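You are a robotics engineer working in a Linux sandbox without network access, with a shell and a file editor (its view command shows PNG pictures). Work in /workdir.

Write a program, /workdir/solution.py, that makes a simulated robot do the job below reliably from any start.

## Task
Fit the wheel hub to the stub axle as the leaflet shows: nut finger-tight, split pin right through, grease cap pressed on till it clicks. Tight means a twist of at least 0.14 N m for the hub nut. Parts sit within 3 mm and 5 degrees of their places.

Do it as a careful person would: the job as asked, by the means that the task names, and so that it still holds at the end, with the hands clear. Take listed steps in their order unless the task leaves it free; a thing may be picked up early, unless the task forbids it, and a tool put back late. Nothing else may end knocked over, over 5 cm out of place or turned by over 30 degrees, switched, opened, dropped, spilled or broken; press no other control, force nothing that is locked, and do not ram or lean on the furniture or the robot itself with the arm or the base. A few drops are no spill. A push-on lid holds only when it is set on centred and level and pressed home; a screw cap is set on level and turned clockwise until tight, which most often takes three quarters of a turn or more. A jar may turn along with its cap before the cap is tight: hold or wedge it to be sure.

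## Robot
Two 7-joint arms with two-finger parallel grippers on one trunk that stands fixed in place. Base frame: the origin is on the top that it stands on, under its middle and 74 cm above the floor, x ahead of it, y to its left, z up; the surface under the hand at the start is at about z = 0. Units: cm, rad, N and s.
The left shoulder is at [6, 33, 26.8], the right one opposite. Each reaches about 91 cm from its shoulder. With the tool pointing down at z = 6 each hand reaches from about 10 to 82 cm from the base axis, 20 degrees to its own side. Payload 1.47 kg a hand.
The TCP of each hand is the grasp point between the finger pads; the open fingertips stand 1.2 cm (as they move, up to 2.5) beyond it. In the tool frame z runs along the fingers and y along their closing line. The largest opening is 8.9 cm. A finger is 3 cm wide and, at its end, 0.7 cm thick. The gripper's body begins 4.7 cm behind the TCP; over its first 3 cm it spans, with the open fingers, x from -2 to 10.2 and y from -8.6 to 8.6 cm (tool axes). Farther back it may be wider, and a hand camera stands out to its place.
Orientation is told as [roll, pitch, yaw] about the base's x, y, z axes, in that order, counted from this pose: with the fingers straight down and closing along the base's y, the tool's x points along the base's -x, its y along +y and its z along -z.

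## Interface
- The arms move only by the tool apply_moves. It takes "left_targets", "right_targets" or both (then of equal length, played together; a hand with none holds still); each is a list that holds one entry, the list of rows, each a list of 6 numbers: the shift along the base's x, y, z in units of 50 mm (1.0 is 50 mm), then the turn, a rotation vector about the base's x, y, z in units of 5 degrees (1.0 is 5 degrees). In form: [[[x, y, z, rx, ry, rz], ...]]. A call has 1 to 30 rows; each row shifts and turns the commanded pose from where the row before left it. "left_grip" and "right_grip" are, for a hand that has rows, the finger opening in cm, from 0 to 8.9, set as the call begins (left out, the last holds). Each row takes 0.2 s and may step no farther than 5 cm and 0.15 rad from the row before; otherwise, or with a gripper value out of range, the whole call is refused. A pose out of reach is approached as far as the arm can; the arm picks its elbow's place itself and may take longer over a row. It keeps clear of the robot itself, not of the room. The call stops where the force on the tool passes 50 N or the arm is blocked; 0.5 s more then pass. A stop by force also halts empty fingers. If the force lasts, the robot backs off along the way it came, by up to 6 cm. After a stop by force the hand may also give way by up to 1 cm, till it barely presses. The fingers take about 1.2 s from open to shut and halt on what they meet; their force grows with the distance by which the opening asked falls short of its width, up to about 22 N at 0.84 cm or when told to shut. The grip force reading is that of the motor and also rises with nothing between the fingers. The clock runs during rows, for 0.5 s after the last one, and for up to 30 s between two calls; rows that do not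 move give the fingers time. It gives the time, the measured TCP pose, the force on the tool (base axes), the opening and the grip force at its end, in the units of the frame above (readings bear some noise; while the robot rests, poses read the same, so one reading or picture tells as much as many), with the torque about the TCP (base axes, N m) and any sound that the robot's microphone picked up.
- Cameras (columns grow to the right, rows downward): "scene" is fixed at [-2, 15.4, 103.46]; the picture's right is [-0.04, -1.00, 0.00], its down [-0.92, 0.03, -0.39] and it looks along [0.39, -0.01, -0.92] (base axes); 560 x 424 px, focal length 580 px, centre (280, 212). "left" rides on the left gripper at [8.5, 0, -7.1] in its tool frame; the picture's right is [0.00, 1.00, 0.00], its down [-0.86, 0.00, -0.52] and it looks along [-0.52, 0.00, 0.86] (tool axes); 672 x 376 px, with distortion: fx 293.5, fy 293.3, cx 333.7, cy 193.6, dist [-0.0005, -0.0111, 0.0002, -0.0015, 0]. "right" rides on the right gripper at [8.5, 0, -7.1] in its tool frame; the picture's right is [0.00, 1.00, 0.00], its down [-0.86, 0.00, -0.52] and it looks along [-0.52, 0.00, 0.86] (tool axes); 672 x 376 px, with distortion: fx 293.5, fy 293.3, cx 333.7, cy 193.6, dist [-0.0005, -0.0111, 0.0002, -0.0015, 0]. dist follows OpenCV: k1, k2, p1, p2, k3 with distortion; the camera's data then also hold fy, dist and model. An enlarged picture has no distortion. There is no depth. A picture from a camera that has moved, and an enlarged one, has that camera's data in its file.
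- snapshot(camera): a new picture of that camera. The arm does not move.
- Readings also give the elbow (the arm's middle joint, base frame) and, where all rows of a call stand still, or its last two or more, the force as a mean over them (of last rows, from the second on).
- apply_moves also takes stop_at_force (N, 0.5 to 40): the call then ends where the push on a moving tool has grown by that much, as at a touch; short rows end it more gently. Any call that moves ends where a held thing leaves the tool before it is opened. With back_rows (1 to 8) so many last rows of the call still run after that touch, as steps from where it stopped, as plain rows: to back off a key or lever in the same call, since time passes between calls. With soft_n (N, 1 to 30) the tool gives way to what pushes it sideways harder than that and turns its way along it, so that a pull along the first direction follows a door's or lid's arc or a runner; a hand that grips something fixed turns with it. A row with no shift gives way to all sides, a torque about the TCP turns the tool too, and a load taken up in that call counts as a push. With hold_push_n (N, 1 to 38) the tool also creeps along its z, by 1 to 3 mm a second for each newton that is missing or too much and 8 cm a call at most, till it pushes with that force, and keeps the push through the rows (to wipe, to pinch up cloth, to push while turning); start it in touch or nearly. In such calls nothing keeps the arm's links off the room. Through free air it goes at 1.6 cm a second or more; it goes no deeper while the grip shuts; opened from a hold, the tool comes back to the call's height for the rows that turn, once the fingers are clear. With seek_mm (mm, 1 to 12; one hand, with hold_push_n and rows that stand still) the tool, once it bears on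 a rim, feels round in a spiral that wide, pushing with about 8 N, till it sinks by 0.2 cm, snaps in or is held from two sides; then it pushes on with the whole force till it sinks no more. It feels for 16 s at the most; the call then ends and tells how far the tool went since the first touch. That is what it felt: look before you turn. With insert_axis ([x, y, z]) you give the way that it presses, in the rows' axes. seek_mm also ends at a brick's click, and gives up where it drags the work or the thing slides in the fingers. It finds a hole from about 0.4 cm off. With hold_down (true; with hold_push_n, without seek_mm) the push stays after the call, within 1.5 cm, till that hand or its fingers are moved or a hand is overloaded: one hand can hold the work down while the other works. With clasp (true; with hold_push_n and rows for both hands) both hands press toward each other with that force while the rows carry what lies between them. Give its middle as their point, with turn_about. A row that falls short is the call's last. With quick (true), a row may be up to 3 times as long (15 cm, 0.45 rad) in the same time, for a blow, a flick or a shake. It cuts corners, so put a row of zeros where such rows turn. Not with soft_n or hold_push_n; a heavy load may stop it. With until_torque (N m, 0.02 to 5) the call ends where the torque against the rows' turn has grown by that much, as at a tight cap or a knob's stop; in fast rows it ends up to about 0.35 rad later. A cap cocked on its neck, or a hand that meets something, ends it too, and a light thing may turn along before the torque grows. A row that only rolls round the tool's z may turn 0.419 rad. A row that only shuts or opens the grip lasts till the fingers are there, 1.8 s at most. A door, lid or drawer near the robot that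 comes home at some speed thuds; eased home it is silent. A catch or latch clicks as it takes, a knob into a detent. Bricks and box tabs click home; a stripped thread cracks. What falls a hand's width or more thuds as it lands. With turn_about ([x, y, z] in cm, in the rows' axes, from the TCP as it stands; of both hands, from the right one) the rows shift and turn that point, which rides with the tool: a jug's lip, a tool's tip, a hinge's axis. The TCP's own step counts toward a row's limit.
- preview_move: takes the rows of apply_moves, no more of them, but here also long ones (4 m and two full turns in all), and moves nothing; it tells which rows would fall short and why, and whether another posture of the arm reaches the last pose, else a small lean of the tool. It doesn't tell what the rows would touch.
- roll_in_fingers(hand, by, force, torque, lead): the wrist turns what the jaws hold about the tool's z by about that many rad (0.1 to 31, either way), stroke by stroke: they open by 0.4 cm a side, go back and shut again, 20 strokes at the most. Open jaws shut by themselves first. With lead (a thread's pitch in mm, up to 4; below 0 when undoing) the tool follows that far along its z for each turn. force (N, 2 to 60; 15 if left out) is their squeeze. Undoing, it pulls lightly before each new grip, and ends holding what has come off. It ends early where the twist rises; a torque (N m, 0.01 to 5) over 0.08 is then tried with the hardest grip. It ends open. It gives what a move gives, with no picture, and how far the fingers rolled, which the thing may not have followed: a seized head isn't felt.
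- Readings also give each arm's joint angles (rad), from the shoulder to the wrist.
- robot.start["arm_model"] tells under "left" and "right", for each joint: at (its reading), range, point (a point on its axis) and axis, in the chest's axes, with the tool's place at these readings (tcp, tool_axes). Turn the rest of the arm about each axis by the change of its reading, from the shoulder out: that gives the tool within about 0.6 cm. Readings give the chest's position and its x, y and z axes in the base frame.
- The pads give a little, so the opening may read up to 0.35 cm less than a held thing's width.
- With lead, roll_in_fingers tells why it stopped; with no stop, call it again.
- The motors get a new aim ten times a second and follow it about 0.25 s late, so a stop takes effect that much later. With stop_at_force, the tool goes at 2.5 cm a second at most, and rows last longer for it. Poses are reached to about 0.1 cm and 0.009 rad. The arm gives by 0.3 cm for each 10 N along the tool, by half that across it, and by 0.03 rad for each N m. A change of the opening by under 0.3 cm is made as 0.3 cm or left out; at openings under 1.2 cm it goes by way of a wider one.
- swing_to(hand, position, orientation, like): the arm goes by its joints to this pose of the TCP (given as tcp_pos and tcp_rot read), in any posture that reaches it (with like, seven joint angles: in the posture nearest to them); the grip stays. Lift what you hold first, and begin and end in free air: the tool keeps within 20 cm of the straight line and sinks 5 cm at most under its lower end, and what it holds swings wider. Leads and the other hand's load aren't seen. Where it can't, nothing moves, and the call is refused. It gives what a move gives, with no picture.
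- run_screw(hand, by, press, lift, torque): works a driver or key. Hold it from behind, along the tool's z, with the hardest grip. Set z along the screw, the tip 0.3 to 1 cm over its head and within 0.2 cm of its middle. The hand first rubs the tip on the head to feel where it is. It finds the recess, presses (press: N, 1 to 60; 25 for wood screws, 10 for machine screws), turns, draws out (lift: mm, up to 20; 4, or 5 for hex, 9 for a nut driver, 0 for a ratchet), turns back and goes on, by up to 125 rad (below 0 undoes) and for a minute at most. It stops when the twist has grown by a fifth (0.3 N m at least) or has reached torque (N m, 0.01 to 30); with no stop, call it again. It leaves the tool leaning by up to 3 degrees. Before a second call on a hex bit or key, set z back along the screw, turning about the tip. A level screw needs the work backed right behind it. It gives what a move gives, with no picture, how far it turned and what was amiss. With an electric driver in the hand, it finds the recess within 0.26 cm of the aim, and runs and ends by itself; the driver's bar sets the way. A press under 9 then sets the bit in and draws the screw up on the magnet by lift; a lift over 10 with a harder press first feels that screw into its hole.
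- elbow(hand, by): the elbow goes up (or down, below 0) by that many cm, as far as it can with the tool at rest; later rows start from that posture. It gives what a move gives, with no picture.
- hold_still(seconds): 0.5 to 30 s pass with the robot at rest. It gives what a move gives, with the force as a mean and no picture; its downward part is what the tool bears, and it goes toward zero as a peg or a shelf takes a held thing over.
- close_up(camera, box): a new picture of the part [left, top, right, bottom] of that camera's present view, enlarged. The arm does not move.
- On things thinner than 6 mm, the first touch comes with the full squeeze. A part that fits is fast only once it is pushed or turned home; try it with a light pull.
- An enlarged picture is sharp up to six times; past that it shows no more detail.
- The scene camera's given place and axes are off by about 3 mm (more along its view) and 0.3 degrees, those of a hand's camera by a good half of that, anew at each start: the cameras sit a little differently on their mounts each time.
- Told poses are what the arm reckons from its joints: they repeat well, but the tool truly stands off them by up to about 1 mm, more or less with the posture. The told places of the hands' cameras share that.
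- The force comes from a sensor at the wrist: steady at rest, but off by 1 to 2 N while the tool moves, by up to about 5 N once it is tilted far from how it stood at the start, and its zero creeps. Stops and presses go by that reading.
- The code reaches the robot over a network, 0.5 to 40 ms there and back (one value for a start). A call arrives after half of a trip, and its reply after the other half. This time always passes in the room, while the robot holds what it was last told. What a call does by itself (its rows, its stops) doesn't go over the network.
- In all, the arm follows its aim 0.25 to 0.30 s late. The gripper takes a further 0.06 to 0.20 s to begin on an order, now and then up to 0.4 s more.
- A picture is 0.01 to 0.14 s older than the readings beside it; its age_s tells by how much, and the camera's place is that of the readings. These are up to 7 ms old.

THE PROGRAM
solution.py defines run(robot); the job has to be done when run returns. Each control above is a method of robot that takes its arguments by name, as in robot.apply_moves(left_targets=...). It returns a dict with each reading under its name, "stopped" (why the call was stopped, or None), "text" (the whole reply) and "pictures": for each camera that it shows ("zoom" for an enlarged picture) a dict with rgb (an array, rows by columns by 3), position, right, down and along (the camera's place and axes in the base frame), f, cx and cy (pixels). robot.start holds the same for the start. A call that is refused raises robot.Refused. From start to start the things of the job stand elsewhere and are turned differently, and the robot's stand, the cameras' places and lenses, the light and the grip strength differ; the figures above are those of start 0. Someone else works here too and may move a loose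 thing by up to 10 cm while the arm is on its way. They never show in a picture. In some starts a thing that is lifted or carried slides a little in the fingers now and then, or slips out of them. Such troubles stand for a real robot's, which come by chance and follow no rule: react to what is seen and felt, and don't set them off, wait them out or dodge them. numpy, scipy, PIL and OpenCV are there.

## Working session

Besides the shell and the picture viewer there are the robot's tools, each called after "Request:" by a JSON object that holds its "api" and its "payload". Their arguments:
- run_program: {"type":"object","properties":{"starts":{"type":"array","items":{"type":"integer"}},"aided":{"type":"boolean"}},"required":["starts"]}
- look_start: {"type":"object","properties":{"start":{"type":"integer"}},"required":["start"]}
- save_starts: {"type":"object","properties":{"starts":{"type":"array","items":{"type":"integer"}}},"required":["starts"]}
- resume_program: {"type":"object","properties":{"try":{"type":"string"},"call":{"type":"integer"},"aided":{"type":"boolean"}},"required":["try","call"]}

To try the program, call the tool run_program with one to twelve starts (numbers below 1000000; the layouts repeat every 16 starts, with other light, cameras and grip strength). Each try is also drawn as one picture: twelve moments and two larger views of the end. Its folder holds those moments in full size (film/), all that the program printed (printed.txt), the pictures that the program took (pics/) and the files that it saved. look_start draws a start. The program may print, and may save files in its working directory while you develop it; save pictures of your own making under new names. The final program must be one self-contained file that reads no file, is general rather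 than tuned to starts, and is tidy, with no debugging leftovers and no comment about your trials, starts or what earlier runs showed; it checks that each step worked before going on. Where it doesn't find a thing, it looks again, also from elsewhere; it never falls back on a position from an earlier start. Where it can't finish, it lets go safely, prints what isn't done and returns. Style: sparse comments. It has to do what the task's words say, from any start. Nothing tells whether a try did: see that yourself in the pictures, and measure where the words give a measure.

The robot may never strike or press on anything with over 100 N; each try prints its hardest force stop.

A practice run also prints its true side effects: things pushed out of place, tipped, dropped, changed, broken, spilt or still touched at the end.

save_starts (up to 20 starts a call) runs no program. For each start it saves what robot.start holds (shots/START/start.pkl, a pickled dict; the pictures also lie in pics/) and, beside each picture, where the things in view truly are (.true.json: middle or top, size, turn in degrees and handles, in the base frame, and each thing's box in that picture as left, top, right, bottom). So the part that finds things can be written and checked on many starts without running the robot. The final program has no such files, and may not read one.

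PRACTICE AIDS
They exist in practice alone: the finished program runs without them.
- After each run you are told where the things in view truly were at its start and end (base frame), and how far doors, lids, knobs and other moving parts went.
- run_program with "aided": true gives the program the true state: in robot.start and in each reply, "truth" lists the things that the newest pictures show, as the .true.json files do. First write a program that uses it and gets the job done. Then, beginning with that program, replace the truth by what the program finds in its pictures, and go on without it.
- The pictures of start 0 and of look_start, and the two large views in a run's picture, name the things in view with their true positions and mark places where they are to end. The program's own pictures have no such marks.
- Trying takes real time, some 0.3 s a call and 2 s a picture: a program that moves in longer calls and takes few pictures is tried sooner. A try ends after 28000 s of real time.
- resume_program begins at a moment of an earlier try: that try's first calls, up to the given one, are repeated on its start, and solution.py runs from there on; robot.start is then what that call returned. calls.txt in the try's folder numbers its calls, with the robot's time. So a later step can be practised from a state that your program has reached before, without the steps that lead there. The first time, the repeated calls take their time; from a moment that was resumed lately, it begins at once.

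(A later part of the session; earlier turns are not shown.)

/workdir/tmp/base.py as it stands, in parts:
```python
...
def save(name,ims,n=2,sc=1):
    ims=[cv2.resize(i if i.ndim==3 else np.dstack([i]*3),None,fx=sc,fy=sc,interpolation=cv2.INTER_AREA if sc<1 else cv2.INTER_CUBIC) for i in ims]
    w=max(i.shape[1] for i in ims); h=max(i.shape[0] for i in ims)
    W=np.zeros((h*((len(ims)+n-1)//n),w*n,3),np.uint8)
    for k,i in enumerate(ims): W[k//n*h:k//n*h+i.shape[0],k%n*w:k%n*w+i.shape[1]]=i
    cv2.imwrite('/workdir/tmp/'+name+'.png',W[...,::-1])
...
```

```bash
cd /workdir && cat src/i_job.py
```

```text
# ---------------------------------------------------------------- the job

NUT_SEAT, THREAD_LEAD, TIGHT = 10.7, 0.15, 0.27
HUB_TOP, JOURNAL_TOP, PLATE_TOP = HUB.seat + HUB.height, 8.3, 4.18
PIN_PAST_MIDDLE = 0.12


def fit_on_axle(view, kind, axle, seat):
    """The part where it fits best on the axle, at its seat or caught higher up."""
    shaft = None if kind is CAP else column(axle, 0.8, AXLE_TOP)
    rims = circles(kind.rims, bearing(view.place - axle))

    def attempt(foot, tilt, spread):
        axes = turned(tilt)
        if kind.marks:
            axes = max((axes @ turned(UP * yaw) for yaw in np.arange(0, kind.period, 0.02)),
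                       key=lambda turn: search(view, kind.marks, [foot], 0.05, turn)[0])
        return refine(view, kind, foot, axes, np.eye(3), spread + [0.1 * bool(kind.marks)], hidden_by=shaft)

    starts = []
    for tilt, towards in [(0, 0), *product((0.14, 0.27), np.arange(12) * PI / 6)]:
        span = (AXLE_TOP - seat - 0.3) / 2
        feet = lattice(axle + (AXLE_TOP - span) * UP, (span, (0.75 if kind is SEAL else 0.15) * bool(tilt)), 0.075, UP, heading(towards))
        scores = search(view, rims, feet, 0.06, turned(tilt * heading(towards + PI / 2)))
        starts.append((scores.max(), feet[scores.argmax()], tilt * heading(towards + PI / 2)))
    starts.sort(key=lambda start: -start[0])
    caught = best(attempt(foot, tilt, [0.08, 0.08, 0.2, 0.1, 0.1]) for _, foot, tilt in starts[:6])
    seated = attempt(place_rims(view, kind.rims, axle + seat * UP, 0), 0 * UP, [0.1, 0.1, 0.05, 0.005, 0.005])
    quality, foot, axes = caught if caught[0] > max(seated[0] + 0.18, 0.56) else seated
    return Thing(kind, foot, bearing(axes[:, 0]), quality, np.cross(UP, axes[:, 2]))


def fit_in_hole(view, axle, yaw):
    """The split pin where it fits best in the axle's hole, pointing about that way."""
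    eyes = lattice(axle + PIN.seat * UP - 2.1 * heading(yaw), (1.0, 0.3), 0.04, heading(yaw), heading(yaw + PI / 2))
    fits = []
    for roll in (0, 0.26, -0.26):
        rolled = turned([roll, 0, 0])
        eye = eyes[search(view, circles(PIN.rims), eyes, 0.04, turned(UP * yaw) @ rolled).argmax()]
        for axes in (turned(UP * yaw), turned(UP * bearing(axle - eye))):
            fits.append(refine(view, PIN, eye, axes @ rolled, axes, [0.15, 0.1, 0.02, 0.05, 0.02, 0.05],
                               hidden_by=column(axle, 1.0, AXLE_TOP)))
    quality, eye, axes = best(fits)
    return Thing(PIN, eye, bearing(axes[:, 0]), quality)


class Job(Rescue):
    def __init__(self, robot):
        super().__init__(robot)
        self.nut, self.clicks_before_cap = None, None

    def square_yaws(self, kind):
        """The yaws at which the part is in its place and the fingers pass between the hub's studs."""
        step = kind.period or (PI / 2 if HUB not in self.to_fit else PI / 12)
        return self.hole + np.arange(0, 2 * PI - 0.1, step)

    def easiest(self, position, yaws):
        """The upright tool's axes at the yaw that suits the arm best there."""
        return min(map(tool_axes, yaws), key=lambda axes: self.awkwardness(position, axes)
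                   + 0.2 * np.linalg.norm(turn_between(self.arm.aim_axes, axes)))

    def lowest(self, grasp, axes):
        """How low the tool can go on the axle before its palm or its fingertips land."""
        ground = AXLE_TOP if grasp.by_wall else HUB_TOP if grasp.kind in (SMALL, WASHER) else 0
        tips = (hand_points([grasp.width]) @ axes[2]).min()
        return self.arm.axle[2] + max(AXLE_TOP - PALM, ground + 0.08 - tips)

    def lower(self, hold, yaw):
        """Threads the part down the axle as far as it and the hand can go; where it catches, lines it up anew."""
        arm, kind = self.arm, hold.kind
        over = arm.axle + (AXLE_TOP + 0.8) * UP
        end = HUB_TOP + 0.05 if kind is RING else kind.seat - 0.3
        for attempt in range(7):
            aside = 0.1 * (attempt > 1) * heading(1.26 * attempt)
            position, axes = hold.tool_pose(arm.axle + aside + end * UP, yaw)
            position[2] = max(position[2], self.lowest(hold.grasp, axes))
            arm.move(at_height(position, arm.aim[2]))
            for force in (4, 7):
                arm.move(position, step=0.3, stop_at_force=force)
                if arm.position[2] < position[2] + 0.5:
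                    return
            arm.move(at_height(arm.aim, hold.tool_pose(over, yaw)[0][2]), step=0.5, stop_at_force=12)
            hold = self.line_up(hold, over, yaw)
        raise Trouble(f"the {kind.name} does not go down the axle")

    def look_at_axle(self, height, half):
        """A close picture of the axle at that height, from over it with the hand open."""
        arm = self.arm
        position = arm.axle + LOOK_HEIGHT * UP
        if np.linalg.norm(arm.position - position) > 2 or flat(arm.axes[:, 2]) > 0.45:
            self.travel(position, self.easiest(position, self.square_yaws(HUB)), 6.0)
        elif arm.opening < 4:
            arm.grip(6.0)
        return arm.close_up(arm.axle + height * UP, half)

    def on_axle(self, kind, seat):
        """The part as it shows on the axle (None if it does not), and whether it sits at that height."""
        view = self.look_at_axle((seat + kind.height + AXLE_TOP) / 2, max(kind.radius + 1, (AXLE_TOP - seat) / 2))
        axle = self.arm.axle if kind is CAP else axle_in(view, self.arm.axle)
        thing = fit_on_axle(view, kind, axle, seat)
        if thing.quality < 0.42:
            return None, False
        square = kind not in (HUB, LOCK) or abs(wrap(thing.yaw - self.hole, kind.period)) < 0.08
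        return thing, square and not self.caught(thing, seat) and flat(thing.foot - axle) < 0.25

    def caught(self, thing, seat):
        return abs(thing.foot[2] - self.arm.axle[2] - seat) > 0.25 or flat(thing.up) > 0.08

    def press_down(self, thing):
        """Sets a cocked part level with a light push of both fingertips, astride the axle."""
        arm, kind = self.arm, thing.kind
        floor = max(kind.seat + kind.height - 0.2, {LARGE: JOURNAL_TOP + 0.15, SMALL: HUB_TOP + 0.1}.get(kind, 0))
        end = arm.axle + max(floor + tip_reach(kind.astride), AXLE_TOP - PALM) * UP
        yaws = bearing(thing.up) + np.array([PI, -PI]) / 2
        if kind is RING or flat(thing.up) < 0.04:
            yaws = sorted(self.square_yaws(kind), key=lambda yaw: abs(wrap(yaw - yaws[0], PI)))[:2]
        self.travel(at_height(end, LOOK_HEIGHT), self.easiest(end, yaws), kind.astride)
        top = thing.foot[2] + kind.height + kind.radius * flat(thing.up)
        arm.move(at_height(end, max(end[2], top + tip_reach(kind.astride) + 0.5)), step=0.5, stop_at_force=4)
        arm.move(end, step=0.15, stop_at_force=8)
        arm.move(at_height(end, LOOK_HEIGHT), step=1.5)

    def push(self, point, way, run_up):
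        """Pushes sideways with the edge of the shut fingertips, until that has come to the point."""
        arm = self.arm
        end = point - FINGER_HALF_WIDTH * way + tip_reach(0) * UP
        start = end - run_up * way
        self.travel(at_height(start, LOOK_HEIGHT), self.easiest(start, bearing(way) + np.array([0, PI])), 0)
        if arm.move(start, step=0.4, stop_at_force=3) and arm.trim():
            arm.move(end, step=0.1, stop_at_force=4)
            arm.move(start, step=0.5)
        arm.move(at_height(arm.aim, LOOK_HEIGHT), step=1.5)

    def nudge(self, seal):
        """Pushes the seal's low side in, where it lies askew on its seat and out of reach of a grip."""
        out = unit(at_height(seal.up if flat(seal.up) > 0.04 else seal.foot - self.arm.axle, 0))
        self.push(self.arm.axle + (SEAL.radius - 0.1) * out + (PLATE_TOP + 0.15) * UP, -out, 1.0)

    def seat_on_axle(self, kind):
        """As on_axle, after helping the part down where it has caught."""
        thing, sits = self.on_axle(kind, kind.seat)
        for _ in range(3):
            if thing is None or not self.caught(thing, kind.seat):
                break
            (self.nudge if kind is SEAL and thing.foot[2] < 6 else self.press_down)(thing)
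            thing, sits = self.on_axle(kind, kind.seat)
        return thing, sits

    def retake(self, thing):
        """Takes hold of a part that hangs on the axle, across the way that it leans."""
        arm, kind = self.arm, thing.kind
        ways = [Grasp(kind, arm, yaw - self.hole * bool(kind.marks)) for yaw in self.square_yaws(kind)]
        grasp = min(ways, key=lambda grasp: self.awkwardness(*grasp.pose(thing)) + 30 * abs(grasp.pose(thing)[1][:, 1] @ thing.up))
        position, axes = grasp.pose(thing)
        position[2] = max(position[2] - 0.4 * grasp.on_ground, self.lowest(grasp, axes))
        self.travel(at_height(position, LOOK_HEIGHT), axes, grasp.opening)
        arm.move(position, step=0.4, stop_at_force=3)
        return self.take_hold(thing, grasp)

    def left_at_axle(self, kind, tried):
        """Whether the last attempt ended at the axle without the part in the hand."""
        return tried and kind not in self.loose and flat(self.arm.position - self.axle) < 12

    def slide_on(self, kind, tried):
        """Threads the part on to the axle, from the bench or from where it has caught, and checks that it sits."""
        thing, sits = self.seat_on_axle(kind) if self.left_at_axle(kind, tried) else (None, False)
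        if not sits:
            hold = self.retake(thing) if thing else self.take(kind, tried)
            hold, yaw = self.bring(hold, lambda _: self.arm.axle + (AXLE_TOP + 0.8) * UP, dict.fromkeys(self.square_yaws(kind), 0))
            self.lower(hold, yaw)
            self.let_go(hold)
            thing, sits = self.seat_on_axle(kind)
        if not sits:
            raise Trouble(f"the {kind.name} does not sit in its place")
        return thing

    def tighten(self, nut):
        """Runs the nut down stroke by stroke, then turns it on until the twist is well over what is asked."""
        arm = self.arm
        position, points = arm.axle + (NUT_SEAT + 0.35 + tip_reach(NUT.width)) * UP, hand_points([3.5])
        outward = arm.outward_yaw(arm.axle)
        rolls = np.linspace(-WRIST_RANGE, WRIST_RANGE, 30)
        clear = [arm.clearance(position, tool_axes(outward - roll), points, self.room) > 0 for roll in rolls]
        runs, _ = ndimage.label(clear)
        first, last = rolls[runs == np.bincount(runs, clear).argmax()][[0, -1]] + [0.1, -0.1]
        roll = first + (outward - nut.yaw - first) % NUT.period
        self.travel(position + 3 * UP, tool_axes(outward - roll), 3.5)
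        if not arm.move(position, step=0.4, stop_at_force=4):
            raise Trouble("the fingers do not get round the hub nut")
        total, full = 0.0, 2 * PI * (NUT.seat - NUT_SEAT) / THREAD_LEAD
        while total < 1.6 * full:
            arm.grip(0)
            if not arm.holding():
                raise Trouble("the fingers missed the hub nut")
            slack, stroke = arm.reading("moment")[2], last - roll
            free = arm.roll(-stroke, 0.4 if total + stroke < 0.85 * full else 0.15,
                            -THREAD_LEAD * stroke / (2 * PI), until_torque=0.12)
            tight = not free and self.nip_up(slack)
            now = roll + stroke + wrap(outward - yaw_and_lean(arm.axes)[0] - roll - stroke)
            total += max(now - roll, 0.5)
            arm.grip(3.5)
            if tight:
                arm.move(at_height(arm.aim, LOOK_HEIGHT), step=1.5)
                return
            roll = first + (now - first) % NUT.period
            arm.roll(now - roll, rise=position[2] - arm.aim[2])
            if not arm.at(position, tool_axes(outward - roll), 0.1):
                arm.move(position, tool_axes(outward - roll))
        raise Trouble("the hub nut does not come tight")

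    def nip_up(self, slack):
        arm = self.arm
        for _ in range(12):
            arm.play([[0, 0, 0, 0, 0, -0.05]] + [np.zeros(6)] * 2)
            twist = arm.reading("moment")[2] - slack
            if twist > TIGHT or twist < 0.06:
                break
        return twist > 0.18

    def fit_nut(self, tried):
        self.nut = self.nut or self.slide_on(NUT, tried)
        self.tighten(self.nut)
        self.nut, sits = self.on_axle(NUT, NUT_SEAT)
        if not sits:
            raise Trouble("the hub nut is not down on its washer")
        return self.nut

    def insert_pin(self, hold):
        arm, axle = self.arm, self.arm.axle

        def eye(yaw, past, height=HOLE_HEIGHT):
            return axle + (past - EYE_TO_MIDDLE) * heading(yaw) + (height - PIN.height / 2) * UP

        hold, yaw = self.bring(hold, lambda yaw: eye(yaw, -4.0, HOLE_HEIGHT + 1.2), {self.hole: 0, self.hole + PI: 5})
        aside = heading(yaw + PI / 2)
        axle = axle_in(arm.close_up(axle + AXLE_TOP * UP, 2), axle)
        for up, left in ((0, 0), (0.15, 0), (-0.15, 0), (0, 0.13), (0, -0.13), (0.3, 0), (-0.28, 0)):
            miss = up * UP + left * aside
            arm.move(*hold.tool_pose(eye(yaw, -3.5) + miss, yaw), step=0.5)
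            if arm.move(*hold.tool_pose(eye(yaw, -1.0) + miss, yaw), step=0.15, stop_at_force=4):
                break
        else:
            arm.move(*hold.tool_pose(eye(yaw, -4.0), yaw), step=0.5)
            raise Trouble("the split pin does not go into its hole")
        arm.move(*hold.tool_pose(eye(yaw, PIN_PAST_MIDDLE) + miss, yaw), step=0.12, stop_at_force=4)
        arm.shift(-0.13 * UP)
        self.let_go(hold)

    def pin_in_hole(self):
        """The pin as it shows in its hole (None if it does not), and how much farther it has to go."""
        view = self.look_at_axle(HOLE_HEIGHT, 3.2)
        axle = axle_in(view, self.arm.axle)
        pin = max((fit_in_hole(view, axle, self.hole + turn) for turn in (0, PI)), key=lambda pin: pin.quality)
        return pin if pin.quality > 0.25 else None, PIN_PAST_MIDDLE - (pin.middle - axle) @ heading(pin.yaw)

    def fit_pin(self, tried):
        pin, short = self.pin_in_hole() if self.left_at_axle(PIN, tried) else (None, 0)
        if pin is None:
            self.insert_pin(self.take(PIN, tried))
            pin, short = self.pin_in_hole()
        for within in (0.11, 0.14, 0.17):
            if pin and abs(short) > within:
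                way = np.sign(short) * heading(pin.yaw)
                self.push(pin.middle + (abs(short) - pin.radius) * way - 0.3 * UP, way, abs(short) + 0.6)
                pin, short = self.pin_in_hole()
        if pin is None or abs(short) > 0.2:
            raise Trouble("the split pin is not right through its hole")
        return pin

    def fit_cap(self, tried):
        if not tried:
            self.clicks_before_cap = sum(arm.clicks for arm in self.arms)
        cap = self.slide_on(CAP, tried)
        arm = self.arm
        over = arm.axle + (CAP.seat + CAP.height + tip_reach(0) + 0.4) * UP
        arm.move(at_height(over, arm.aim[2]), tool_axes(yaw_and_lean(arm.aim_axes)[0]))
        arm.grip(0)
        arm.move(over)
        for force in (20, 30, 38):
            arm.play([np.zeros(6)] * 10, hold_push_n=force)
            clicked = sum(arm.clicks for arm in self.arms) > self.clicks_before_cap
            if clicked:
                break
        arm.move(at_height(arm.aim, LOOK_HEIGHT), step=1.5)
        if not clicked:
            raise Trouble("the grease cap did not click home")
        return cap

    def fit(self, kind):
        special = {NUT: self.fit_nut, PIN: self.fit_pin, CAP: self.fit_cap}
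        tried, lost = [], 0
        for attempts_left in reversed(range(10)):
            try:
                thing = special[kind](tried) if kind in special else self.slide_on(kind, tried)
                break
            except (Trouble, self.arm.robot.Refused) as trouble:
                self.put_back()
                lost += isinstance(trouble, Lost)
                if not attempts_left or lost > 1:
                    raise
                if isinstance(trouble, Lost):
                    self.look_at_axle(AXLE_TOP, 5)
        self.stack += solids_of(thing)
        self.fitted.append(thing)
        self.to_fit.remove(kind)


def run(robot):
    job = Job(robot)
    try:
        job.find_fixtures()
        job.find_parts()
        for kind in ORDER:
            job.fit(kind)
    except (Trouble, robot.Refused) as trouble:
        print(f"Stopped: {trouble}. Not fitted: {', '.join(kind.name for kind in job.to_fit)}.")
    try:
        job.park()
    except (Trouble, robot.Refused) as trouble:
        print(f"The hand is not drawn back all the way: {trouble}.")
```

```bash
cd /workdir && cat tmp/ed.py tmp/sim.py tmp/t4.py; cat src/c_parts.py; ls runs/052_start91 runs/052_start74
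```

```text
def sub(f,a,b):
    f='/workdir/src/'+f if not f.startswith(('/','dev')) else f
    s=open(f).read(); assert s.count(a)==1,(f,a,s.count(a)); open(f,'w').write(s.replace(a,b))
exec(open('/workdir/tmp/base.py').read())
for f in ['f_arm','g_bench','h_job','h_stray','i_job']: exec(open('/workdir/src/'+f+'.py').read())
class FakeArm:
    def __init__(s,V,n,axle=None):
        s.v=get(V,n); _,_,s.position,s.axes,s.opening,_=V[n]; s.axle=axle
    def close_up(s,*a): return s.v
Q=[]
_r=refine
def refine(*a,**k):
    r=_r(*a,**k); Q.append((round(r[0],2),np.round(r[1],2).tolist(),round(float(np.degrees(np.arccos(min(1,r[2][2,2])))),1))); return r
def hold_of(kind,off,yaw=0): return Hold(Grasp(kind,None,0),np.array(off,float),TOOL_DOWN.T@turned(UP*np.radians(yaw)))
import sys; sys.argv=['x','hard']
exec(open('/workdir/tmp/t1.py').read().replace("__name__=='__main__'","0"))
FITS=pickle.load(open('/workdir/tmp/fits.pkl','rb'))
def one(i):
    s=SS[i]; k=s['kind']; j=scene(s); th=Thing(k,*FITS[s['id']]); t0=time.time()
    for a in j.arms: a.column=column(a.base,6.8,32.8)
    j.bare_spots=[p for p in lattice(np.array([42.0,0,0]),(32,72),4.0) if 14<p[0]<62 and abs(p[1])<60]
    o=f"{s['id']} {SHORT[k]} t{np.degrees(np.linalg.norm(th.tilt)):.0f} z{th.centre[2]:.1f} room{clearance(th.hull,j.obstacles(j.arm)):.1f}"
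    if clearance(th.hull,j.rest)<0: o+=' REST'
    for f in (j.plan_snatch,j.plan_shove):
        t0=time.time(); sn=f(th,[])
        if sn:
            gap=sn.arm.clearance(sn.position,sn.axes,hand_points([sn.opening,sn.width]),j.obstacles(sn.arm))
            o+=f" | {'same' if sn.arm is j.arm else 'OTHER'} lean{yaw_and_lean(sn.axes)[1]:.1f} w{sn.width:.1f} gap{gap:.1f} z{height_of_tips(sn):.2f} d{flat(sn.position-th.centre):.1f}"
        else: o+=' | none'
        o+=f' {time.time()-t0:.0f}s'
    return o
with Pool(2) as p: print('\n'.join(p.map(one,range(len(SS)),1)))


# ---------------------------------------------------------------- the parts

@dataclass(eq=False)
class Kind:
    """A part. Radii and heights are taken from the middle of its foot."""
    name: str
    profile: list                   # outer corners (radius, height)
    rims: list                      # round edges, as circles() takes them
    face: list                      # circles (radius, height) on its upper side
    colour: tuple                   # bounds of that side's two tints and of its brightness
    width: float                    # where the fingers take it
    tips: tuple                     # between which heights the fingertips may lie
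    seat: float                     # height of its foot on the axle
    astride: float = 2.3            # opening at which the fingertips pass the axle and land on its top
    marks: Outline = None           # edges that show how it is turned
    period: float = 0.0             # turn after which it looks the same
    squeeze: float = 0.0            # opening that is asked for to hold it
    flanks: Outline = None          # straight edges that show from their own side only
    waist: float = 0.0              # height at which it is taken when it lies askew
    on_side: float = PI / 2         # its tilt when it lies on its side
    underside: list = None          # circles (radius, height) on its lower side, where that differs from the upper

    @property
    def radius(self):
        return max(radius for radius, _ in self.profile)

    @property
    def height(self):
        return max(z for _, z in self.profile)

    @property
    def centre(self):
        return np.array([EYE_TO_MIDDLE * (self is PIN), 0, self.height / 2])

    @property
    def hull(self):
        points = circles([(radius, z, 0) for radius, z in self.profile], count=16).points
        return np.vstack([points, LEGS.points[::6]]) if self is PIN else points

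    def outline(self, view, foot, axes=np.eye(3)):
        facing = bearing((view.place - foot) @ axes)
        outline = circles(self.rims, facing)
        if self.flanks:
            outline += self.flanks.pick(np.cross(UP, self.flanks.tangents) @ heading(facing) > 0.3)
        return outline + self.marks if self.marks else outline


def bevelled(inner, outer, z):
    """The edges of a flat ring-shaped face with bevels on both sides."""
    return [(inner, z, 0), (outer, z, 0), (inner - 0.05, z - 0.05, -1), (outer + 0.045, z - 0.045, 1)]


def polygon(corners):
    return list(zip(corners, np.roll(corners, 1, 0)))


def repeated(outline, count):
    turns = [turned(UP * 2 * PI * k / count) for k in range(count)]
    return Outline(np.vstack([outline.points @ t.T for t in turns]), np.vstack([outline.tangents @ t.T for t in turns]))


STUD_CIRCLE, STUD_TOP = 4.85, 5.3
STUD = circles([(0.5, STUD_TOP, 0)], count=16)
STUDS = repeated(Outline(STUD.points + STUD_CIRCLE * heading(PI / 4), STUD.tangents), 4)
FLATS = repeated(segments([[(-0.58, 1.13, 1.0), (0.58, 1.13, 1.0)]]), 6)
FLANKS = repeated(segments([[(-0.62, 1.2, z), (0.62, 1.2, z)] for z in (0.93, 0.07)]), 6)
POSTS = repeated(segments(polygon([(x, y, 1.7) for x, y in ((-0.19, 0.9), (0.19, 0.9), (0.19, 1.09), (-0.19, 1.09))])), 6)
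LEGS = segments([[(0.55, side, 0.15), (3.45, side, 0.15)] for side in (-0.15, 0.15)], 0.08)
STEEL, BLACK = ((-0.15, -0.15, 0.5), (0.12, 0.4, 9)), ((-0.15, -0.2, 0), (0.18, 0.25, 0.85))
BRASS, BROWN = ((-0.3, -0.1, 0.5), (0.1, 1.3, 9)), ((-0.6, 0, 0.2), (-0.15, 0.4, 1.0))
ORANGE = (-1, 0.4, 0.4), (-0.2, 1.5, 9)

SEAL = Kind("grease seal", [(2.8, 0), (2.8, 0.7)], bevelled(2.2, 2.75, 0.7) + [(2.8, 0.03, 1), (2.14, 0.03, -1)],
            [(2.47, 0.7)], BROWN, width=5.6, tips=(0, 0.3), seat=4.2, astride=4.5, squeeze=4.0, waist=0.35)
LARGE = Kind("large bearing", [(2.45, 0), (2.06, 1.5)], bevelled(1.42, 2.02, 1.5) + [(1.67, 1.5, 0)],
             [(1.85, 1.5)], BRASS, width=4.8, tips=(0, 0.3), seat=5.0,
             waist=0.1, on_side=1.82, underside=[(1.38, 0), (1.96, 0)])
SPACER = Kind("bearing spacer", [(1.71, 0), (1.71, 2.3)], bevelled(1.43, 1.67, 2.3) + [(1.71, 0.03, 1)],
              [(1.55, 2.3)], BLACK, width=3.4, tips=(0.5, 1.5), seat=6.5, waist=1.15)
HUB = Kind("wheel hub", [(2.9, 0), (2.9, 2.55), (5.7, 2.55), (5.7, 3.15), (2.58, 3.15), (2.58, 5.4)],
           [(2.06, 5.4, 0), (2.49, 5.4, 0), (2.58, 5.3, 1), (5.68, 3.15, 0)],
           [(2.28, 5.4), (5.4, 3.15)], STEEL, width=5.16, tips=(3.35, 4.0), seat=5.05, astride=4.1,
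           marks=STUDS, period=PI / 2, waist=4.4, underside=[(2.5, 0)])
SMALL = Kind("small bearing", [(1.6, 0), (2.0, 1.4)], bevelled(1.02, 1.94, 1.4) + [(1.56, 1.4, 0)],
             [(1.75, 1.4)], BRASS, width=4.0, tips=(0.45, 1.0), seat=8.8,
             waist=1.3, on_side=1.3, underside=[(1.0, 0), (1.3, 0)])
WASHER = Kind("thrust washer", [(1.8, 0), (1.8, 0.5)], bevelled(0.9, 1.75, 0.5),
              [(1.1, 0.5), (1.55, 0.5)], STEEL, width=3.6, tips=(0.07, 0.27), seat=10.2, waist=0.25)
NUT = Kind("hub nut", [(1.39, 0), (1.39, 1.0)], [(0.825, 1.0, 0)],
           [(0.98, 1.0)], STEEL, width=2.4, tips=(0.1, 0.65), seat=11.6, astride=1.9,
           marks=FLATS, period=PI / 3, flanks=FLANKS, waist=0.5)
LOCK = Kind("nut lock", [(1.66, 0), (1.66, 0.87), (1.1, 0.87), (1.1, 1.7)],
            [(0.88, 0.87, 0), (1.59, 0.87, 0), (1.65, 0.03, 1)],
            [(1.38, 0.87)], BRASS, width=3.3, tips=(0.1, 0.55), seat=11.0, marks=POSTS, period=PI / 3,
            waist=0.45, underside=[(1.48, 0), (0.88, 0.72)])
PIN = Kind("split pin", [(0.52, 0), (0.52, 0.3)], [(0.5, 0.15, 0), (0.25, 0.15, 0)],
           [(0.38, 0.2)], STEEL, width=1.0, tips=(0, 0.06), seat=12.05, marks=LEGS, period=2 * PI, waist=0.15)
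RING = Kind("centring ring", [(2.95, 0), (2.95, 1.0)], bevelled(2.68, 2.9, 1.0) + [(2.95, 0.03, 1)],
            [(2.79, 1.0)], ORANGE, width=5.9, tips=(0.1, 0.55), seat=8.15, astride=5.45, waist=0.5)
CAP = Kind("grease cap", [(2.8, 0), (2.8, 0.85), (2.42, 0.85), (2.42, 3.56), (2.08, 3.9)],
           [(2.08, 3.9, 0), (2.4, 3.56, 1), (2.78, 0.85, 1)],
           [(0.7, 3.9), (1.7, 3.9)], STEEL, width=4.85, tips=(1.5, 2.5), seat=9.8, astride=2.6,
           waist=0.45, on_side=1.71, underside=[(2.67, 0)])
ORDER = [SEAL, LARGE, SPACER, HUB, SMALL, WASHER, NUT, LOCK, PIN, RING, CAP]
RIB_TOP, EYE_TO_MIDDLE = 1.3, 1.55


@dataclass
class Thing:
    kind: Kind
    foot: np.ndarray
    yaw: float = 0.0
    quality: float = 0.0
    tilt: tuple = (0.0, 0.0, 0.0)   # as a rotation vector

    @classmethod
    def posed(cls, kind, foot, axes, quality):
        level = np.cross(UP, axes[:, 2])
        tilt = np.arctan2(flat(level), axes[2, 2]) * heading(bearing(level))
        return cls(kind, foot, bearing(turned(-tilt) @ axes[:, 0]), quality, tilt)

    @property
    def axes(self):
        return turned(self.tilt) @ turned(UP * self.yaw)

    @property
    def up(self):
        return self.axes[:, 2]

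    @property
    def centre(self):
        return self.foot + self.axes @ self.kind.centre

    @property
    def hull(self):
        return self.foot + self.kind.hull @ self.axes.T

    @property
    def middle(self):
        return self.foot + EYE_TO_MIDDLE * heading(self.yaw) * (self.kind is PIN)

    @property
    def radius(self):
        return self.kind.radius + EYE_TO_MIDDLE * (self.kind is PIN)


def stands_out(view, kind, feet):
    """For each of the feet, how well the part would cover what is not ground and leave the ground round it."""
    ground = view.bare | view.blue
    profile, sides = np.array(kind.profile), circles([(1, 0, 0)], count=16).points
    away = feet.mean(0) - view.place
    outermost = (profile[:, :1] - profile[:, 1:] * (sides @ away) / away[2]).argmax(0)
    around = sides * (profile[outermost, :1] + 0.3) + profile[outermost, 1:] * UP
    face = circles([(radius, z, 0) for radius, z in kind.face], count=16).points
    return view.lookup(~ground, feet[:, None] + face).mean(1) ** 2 * (0.3 + view.lookup(ground, feet[:, None] + around).mean(1))


def place_rims(view, rims, guess, span):
    """The foot of an upright round thing near the guess."""
    facing = bearing(view.place - guess)
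    coarse = circles(rims, facing, 36)
    for reach, step in ((span, 0.12), (0.15, 0.04)):
        origins = lattice(guess, reach, step)
        guess = origins[search(view, coarse, origins, step * 0.6).argmax()]
    return guess


def settle(view, kind, guess, rise=0.03):
    """Fits the part to the picture, upright and near the guess; rise is how unsure its height is."""
    foot, yaw = place_rims(view, kind.rims, guess, 0.24), 0.0
    if kind.marks:
        yaws = np.arange(0, kind.period, 0.08 / np.linalg.norm(kind.marks.points[:, :2], axis=1).max())
        yaw = best_pose([view], kind.marks, foot[None], yaws, 0.06)[2]
    outline = kind.outline(view, foot, turned(UP * yaw))
    values = fit([(view, outline)], lambda v: (foot + v[:3], turned(UP * (yaw + v[3]))),
                 [1, 1, rise, 0.2 if kind.marks else 1e-4])
    foot, yaw = foot + values[:3], yaw + values[3]
    return Thing(kind, foot, yaw, sharpness(view, outline, foot, turned(UP * yaw)))


def locate(view, kind, feet, rise=0.03):
    """The part where it fits best, with its foot at one of these places."""
    cover = stands_out(view, kind, feet)
    likely = np.argsort(-cover)[:400]
    feet, cover = feet[likely], cover[likely]
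    scores = cover * search(view, circles(kind.rims, bearing(view.place - feet[0]), 36), feet, 0.1)
    things = []
    for _ in range(6 if kind is PIN else 2):
        things.append(settle(view, kind, feet[scores.argmax()], rise))
        scores[np.linalg.norm(feet - feet[scores.argmax()], axis=1) < 0.4] = 0
    for thing in things:
        thing.quality *= min(1.0, stands_out(view, kind, thing.foot[None])[0]) * (1.0 if coloured(view, thing) else 0.5)
    return max(things, key=lambda thing: thing.quality)


def coloured(view, thing):
    face = thing.foot + circles([(radius, z, 0) for radius, z in thing.kind.face], count=16).points
    colour = [np.median(view.lookup(image, face)) for image in (view.tint[..., 0], view.tint[..., 1], view.light)]
    return np.all(np.clip(colour, *thing.kind.colour) == colour)


def on_rest(view, thing):
    return view.lookup(view.blue, thing.middle + circles([(thing.radius + 0.2, 0, 0)], count=24).points).mean() > 0.25


def recognise(view, kind, place, span, rise=0.03):
    """The part as it lies on the bench or on the parts rest, within span of the place."""
    thing = locate(view, kind, lattice(at_height(place, 0), span, 0.2), rise)
    if view.blue.mean() > 0.005:
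        thing.quality *= not on_rest(view, thing)
        raised = locate(view, kind, lattice(at_height(place, RIB_TOP), span, 0.2), rise)
        if raised.quality > thing.quality and on_rest(view, raised):
            return raised
    return thing
runs/052_start74:
calls.txt
film
film.png
log.txt
pics
printed.txt
solution.py
state_bearingspacer.txt
state_greaseseal.txt
state_largebearing.txt
state_smallbearing.txt
state_wheelhub.txt
views.pkl

runs/052_start91:
calls.txt
film
film.png
log.txt
pics
printed.txt
solution.py
state_bearingspacer.txt
state_greaseseal.txt
state_largebearing.txt
state_smallbearing.txt
state_wheelhub.txt
views.pkl
```

```bash
cd /workdir && cat dev/rl dev/lg dev/rs; dev/rl 052_start91 250 1300 190 | head -90
```

```text
#!/bin/bash
# rescue log: run t0 t1
/workdir/dev/lg $1 $2 $3 400 | grep -vE 'fit_stray|approach|note ->|look_round|axle_in|put_back|state |plan_grasp|measure_hold|lower ->|on_axle|nip_up' | sed -e 's/the fingers did not get round the part/NOTROUND/; s/TROUBLE in/!!/; s/ Mz[-0-9.]*//; s/stopped in row/st/; s/the held thing left the tool/LEFT/' | grep -vE "fit_stray.* q0\.(0|1)" | cut -c1-${4:-190}
#!/bin/bash
# lg run t0 t1
awk -v a=$2 -v b=$3 '$1+0>=a && $1+0<=b' /workdir/runs/$1*/log.txt | sed -e 's/  */ /g; s/\[ /[/g; s/ \]/]/g; s/apply_moves //; s/ -> None//; s/hand out of reach, approached as far as the arm can/OOR/; s/stopped in row/st/; s/ (\(left\|right\) hand)//; s/, /,/g' | cut -c1-${4:-250}
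#!/bin/bash
# rs RUN statename driver.py : builds a resume program; prints the call to resume at
cd /workdir; f=$(ls runs/$1*/state_*$2*.txt | head -1)
python3 - "$f" <<'P'
import sys,re
t=open(sys.argv[1]).read(); open('/workdir/tmp/state.py','w').write('\nSTATE='+repr(t)+'\n'); print(sys.argv[1],'call',re.search(r"\('n', (\d+)\)",t).group(1))
P
./mk.sh dev/log.py tmp/state.py ${3:-dev/go_on.py}
 262.1 #175 [36.8,-15.59,10.84] F [1.5,0.6,-8.7] ['st 1: touch']
 263.2 lower foot [-0. -0.01 5.08] p[36.8 -15.59 10.84] F[1.5 0.6 -8.7] o5.2 g26.7
 265.9 fit ======== wheel hub #178
 286.6 pick -> <hold [0.13 -0. 3.16] pitch -11.5 yaw -0.2> p[18.4 18.33 9.92] F[0.6 -0.2 -0.9] o4.08 g26.0
 291.3 HACK DROP small bearing way 6/13
 291.3 !! slide_on : hack small bearing p[34.44 -6.58 19.88] F[0.6 -0.4 -0.1] o4.96 g0.1
 335.4 track_down -> <small bearing [26.82 9.67 1.51] 92.0 q0.45 t172> #218 TRUE [26.9,9.7,0.7] z[0.0,1.4] yaw -37.0 tilt 180
 335.4 plan_snatch -> <right [27.01 9.7 2.4] [-170.47 0.] w3.9 [0. 0.]> 
 352.8 #223 [27.03,9.7,2.24] F [0.4,-0.2,0.7] ['st 7: touch']
 397.5 #229 [27.02,9.73,2.51] F [0.2,0.1,0.3] ['st 8: touch']
 403.5 set_down #231 at [27.01 9.7 2.58] [-170.47 0.]
 403.5 carry_to_open -> [26.92 9.69 0.99] #231
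 403.5 turn_up -> [26.92 9.69 0.99] #231p[26.97 9.7 9.57] F[0.4 0. 0.] o5.24 g0.1
 645.9 track_down -> <small bearing [26.97 9.77 1.55] -18.1 q0.50 t173> #335 TRUE [26.9,9.7,0.7] z[0.0,1.4] yaw -37.0 tilt 180
 645.9 plan_snatch -> <right [26.84 9.68 2.44] [32.13 0.] w3.9 [0. 0.]> 
 645.9 plan_shove -> <right [29.8 8.05 3.] [-120. 0.] w0.0 [-4.76 2.75]> 
 673.0 shove -> [22.14 12.47 0.85] #344p[25.5 10.42 9.99] F[0.1 -0.2 0.6] o0.0 g17.3
 909.9 track_down -> <small bearing [22.34 12.39 1.51] -136.6 q0.47 t174> #434 TRUE [22.4,12.4,0.7] z[0.0,1.4] yaw -39.0 tilt 180
 909.9 plan_snatch -> <right [22.46 12.44 2.41] [-158.65 0.] w3.9 [0. 0.]> 
 929.1 #439 [22.52,12.52,2.26] F [-0.1,-1.1,0.8] ['st 7: touch']
 974.6 #445 [22.5,12.47,2.51] F [0.1,-0.3,0.5] ['st 7: touch']
 979.9 set_down #447 at [22.46 12.44 2.49] [-158.65 0.]
 979.9 carry_to_open -> [22.41 12.42 0.9] #447
 979.9 turn_up -> [22.41 12.42 0.9] #447p[22.46 12.45 9.5] F[-0.1 -0.5 0.4] o5.28 g0.1
1230.5 track_down -> <small bearing [22.34 12.44 1.54] 100.8 q0.47 t171> #548 TRUE [22.4,12.5,0.7] z[0.0,1.4] yaw -39.0 tilt 180
1230.5 plan_snatch -> <right [22.54 12.48 2.44] [-182.73 0.] w3.9 [0. 0.]> 
1230.5 plan_shove -> <right [20.42 10.44 3.] [-225. 0.] w0.0 [3.89 3.89]> 
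1261.9 shove -> [26.33 16.35 0.84] #558p[23.84 13.86 9.99] F[-0.2 -0.2 0.4] o0.0 g19.9
```

```bash
cd /workdir && dev/lg 052_start91 403 650 190 | head -60; cat src/b_view.py | sed -n 1,120p
```

```text
 403.5 set_down #231 at [27.01 9.7 2.58] [-170.47 0.]
 403.5 carry_to_open -> [26.92 9.69 0.99] #231
 403.5 turn_up -> [26.92 9.69 0.99] #231p[26.97 9.7 9.57] F[0.4 0. 0.] Mz-0.01 o5.24 g0.1
 431.3 fit_stray -> <small bearing [54.86 -36.14 0.75] -19.4 q0.16 t19> #247 n3 at [56.55 -34.79 1.] span 1.6
 449.4 fit_stray -> <small bearing [53.46 -36.1 2.11] 57.0 q0.10 t131> #257 n3 at [52.2 -37.63 1.] span 1.2
 468.7 fit_stray -> <small bearing [58.5 -38.4 2.87] -24.1 q0.10 t89> #269 n3 at [56.91 -40.03 1.] span 1.7
 492.1 fit_stray -> <small bearing [33.58 -12.4 6.] 0.0 q0.00> #281 n3 at [33.58 -12.4 6.] span 4.5
 528.7 fit_stray -> <small bearing [39.95 -12.39 6.] 0.0 q0.00> #295 n3 at [39.95 -12.39 6.] span 4.5
 564.7 fit_stray -> <small bearing [33.59 -18.76 6.] 0.0 q0.00> #308 n3 at [33.59 -18.76 6.] span 4.5
 599.1 fit_stray -> <small bearing [39.96 -18.75 6.] 0.0 q0.00> #318 n3 at [39.96 -18.75 6.] span 4.5
 645.9 fit_stray -> <small bearing [26.97 9.77 1.55] -18.1 q0.50 t173> #335 n3 at [26.98 9.51 1.] span 3.1
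 645.9 track_down -> <small bearing [26.97 9.77 1.55] -18.1 q0.50 t173> #335 TRUE [26.9,9.7,0.7] z[0.0,1.4] yaw -37.0 tilt 180
 645.9 plan_snatch -> <right [26.84 9.68 2.44] [32.13 0.] w3.9 [0. 0.]> 
 645.9 plan_shove -> <right [29.8 8.05 3.] [-120. 0.] w0.0 [-4.76 2.75]> 
# ---------------------------------------------------------------- pictures

BENCH_TINT = np.array([0.30, 0.22])


def camera_pose(picture):
    axes = np.array([picture["right"], picture["down"], picture["along"]], float).T
    return np.array(picture["position"], float), Rotation.from_matrix(axes).as_matrix()


def tints(rgb):
    """Green over red and green over blue, as logarithms: these hardly change with the light."""
    logs = np.log(cv2.GaussianBlur(rgb.astype(np.float32), (0, 0), 1.0) + 4)
    return logs[..., 1:2] - logs[..., ::2]


def bench_tint(rgb):
    """The tint of the bench's green top as this camera shows it."""
    seen, tint = tints(rgb).reshape(-1, 2), BENCH_TINT
    for within in (0.18, 0.12, 0.08):
        near = seen[np.linalg.norm(seen - tint, axis=1) < within]
        if len(near) > 2000:
            tint = np.median(near, 0)
    return tint


class View:
    """A picture with its camera; offset is the known error of the camera's mount."""

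    def __init__(self, picture, pose=None, offset=np.zeros(6), bench=BENCH_TINT):
        self.rgb = np.ascontiguousarray(picture["rgb"])
        self.sort_colours(bench)
        self.told_place, self.told_axes = pose or camera_pose(picture)
        self.focal = np.array([picture["f"], picture.get("fy", picture["f"])], float)
        self.middle = np.array([picture["cx"], picture["cy"]], float) - 0.5
        self.dist = picture.get("dist", np.zeros(5))
        self.size = np.array(self.rgb.shape[1::-1])
        self.smoothed = {}
        self.correct(offset)

    def sort_colours(self, bench):
        """Marks the bare bench and the blue parts rest."""
        self.tint = tints(self.rgb) - bench + BENCH_TINT
        green = np.linalg.norm(self.tint - BENCH_TINT, axis=-1) < 0.13
        self.light = self.rgb[..., 1] / (np.median(self.rgb[green, 1]) if green.sum() > 100 else 140)
        self.bare = green & (self.light > 0.45)
        self.blue = (self.tint[..., 0] > 0.25) & (self.tint[..., 1] < -0.22)

    def correct(self, offset):
        self.place = self.told_place + self.told_axes @ offset[:3]
        self.axes = self.told_axes @ turned(offset[3:])

    def project(self, points):
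        local = (np.asarray(points, float) - self.place) @ self.axes
        depth = np.maximum(local[..., 2], 1e-3)
        x, y = local[..., 0] / depth, local[..., 1] / depth
        if np.any(self.dist):
            k1, k2, p1, p2 = self.dist[:4]
            r2 = np.minimum(x * x + y * y, 3.0)
            gain = 1 + k1 * r2 + k2 * r2 * r2
            x, y = (x * gain + 2 * p1 * x * y + p2 * (r2 + 2 * x * x),
                    y * gain + 2 * p2 * x * y + p1 * (r2 + 2 * y * y))
        return np.stack([x, y], -1) * self.focal + self.middle

    def rays(self, pixels):
        xy = (np.asarray(pixels, float) - self.middle) / self.focal
        return np.concatenate([xy, np.ones_like(xy[..., :1])], -1) @ self.axes.T

    def onto(self, pixels, z):
        rays = self.rays(pixels)
        return self.place + rays * (z - self.place[2]) / rays[..., 2:]

    def holds(self, pixels, margin=1):
        return ((pixels >= margin) & (pixels <= self.size - 1 - margin)).all(-1)

    def scale(self, point):
        """Pixels to a cm at that point."""
        return self.focal[0] / ((np.asarray(point) - self.place) @ self.axes[:, 2])

    def prospect(self, point):
        """How well the point shows: large near the camera, 0 at the picture's border."""
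        pixel = self.project(point)
        return self.scale(point) * np.clip(min(pixel.min(), (self.size - pixel).min()) / 40, 0, 1)

    def sample(self, pixels, blur=0.8):
        """Colours at the pixels, on a scale that weighs dark and bright edges alike."""
        blur = round(blur, 1)
        if blur not in self.smoothed:
            self.smoothed[blur] = cv2.GaussianBlur(np.sqrt(self.rgb.astype(np.float32) + 8), (0, 0), blur)
        return read_off(self.smoothed[blur], pixels)

    def lookup(self, image, points):
        """The image's values where the points show; 0 outside the picture."""
        pixels = self.project(points)
        return read_off(image.astype(np.float32), pixels) * self.holds(pixels)


def read_off(image, pixels):
    grid = np.clip(pixels, -1e4, 1e4).reshape(-1, pixels.shape[-2], 2).astype(np.float32)
    values = [cv2.remap(image, grid[first:first + 30000], None, cv2.INTER_LINEAR, borderMode=cv2.BORDER_REPLICATE)
              for first in range(0, len(grid), 30000)]
    return np.concatenate(values).reshape(pixels.shape[:-1] + image.shape[2:])


@dataclass
class Outline:
    """Points on a thing's edges in its own frame, each with the edge's direction."""
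    points: np.ndarray
    tangents: np.ndarray

    def placed(self, view, origin, axes=np.eye(3)):
        """Where the points show in the picture, and the edges' normals there."""
        points = origin + self.points @ axes.T
        pixels = view.project(points)
        along = view.project(points + 0.01 * self.tangents @ axes.T) - pixels
        along /= np.linalg.norm(along, axis=-1, keepdims=True) + 1e-9
        return pixels, along[..., ::-1] * [1, -1]

    def pick(self, keep):
        return Outline(self.points[keep], self.tangents[keep])
```

```bash
cd /workdir && sed -n 228,245p runs/052_start91/calls.txt | cut -c1-170; ls runs/052_start91/pics | sed -n 1,400p | awk -F_ '$1>=200 && $1<=340' | grep png | tr '\n' ' '; cat tmp/sh.py
```

```text
228 397.5 s apply_moves
229 399.9 s apply_moves
230 401.5 s apply_moves
231 403.5 s apply_moves
232 406.0 s apply_moves
233 411.5 s apply_moves
234 412.8 s swing_to
235 414.2 s apply_moves
236 414.2 s snapshot
237 416.7 s apply_moves
238 417.8 s swing_to
239 419.4 s apply_moves
240 419.4 s close_up
241 425.0 s apply_moves
242 426.4 s swing_to
243 426.5 s close_up
244 429.8 s apply_moves
245 430.6 s apply_moves
201_zoom.png 209_zoom.png 215_zoom.png 230_zoom.png 233_right.png 238_zoom.png 240_zoom.png 242_zoom.png 248_zoom.png 251_zoom.png 253_zoom.png 274_right.png 278_zoom.png 281_zoom.png 285_zoom.png 290_zoom.png 294_zoom.png 296_zoom.png 300_zoom.png 305_zoom.png 309_zoom.png 313_right.png 316_zoom.png 320_zoom.png 322_zoom.png 328_zoom.png 333_zoom.png 337_zoom.png # sh.py run n1 n2 ... : zoom pictures at or just before those calls
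exec(open('/workdir/tmp/base.py').read())
ims=[]
for a in sys.argv[1:]:
    run,ns=a.split(':'); V=run_views(run)
    for n in ns.split(','):
        m=max(k for k in V if k<=int(n)); im=np.array(Image.open(V[m][0]).convert('RGB'))[:,110:560].copy()
        cv2.putText(im,f'{run[-2:]}:{m}',(5,22),0,0.8,(255,255,0),2); ims.append(im)
save('m',ims,4,0.75)
```

```bash
cd /workdir && python3 -c "
from PIL import Image
ims=[Image.open('runs/052_start91/pics/%s_right.png'%n) for n in ('233','274','313')]
m=Image.new('RGB',(672*2,376*2))
for i,im in enumerate(ims): m.paste(im,(672*(i%2),376*(i//2)))
m.save('tmp/m.png')"
```

```text
(no output)
```

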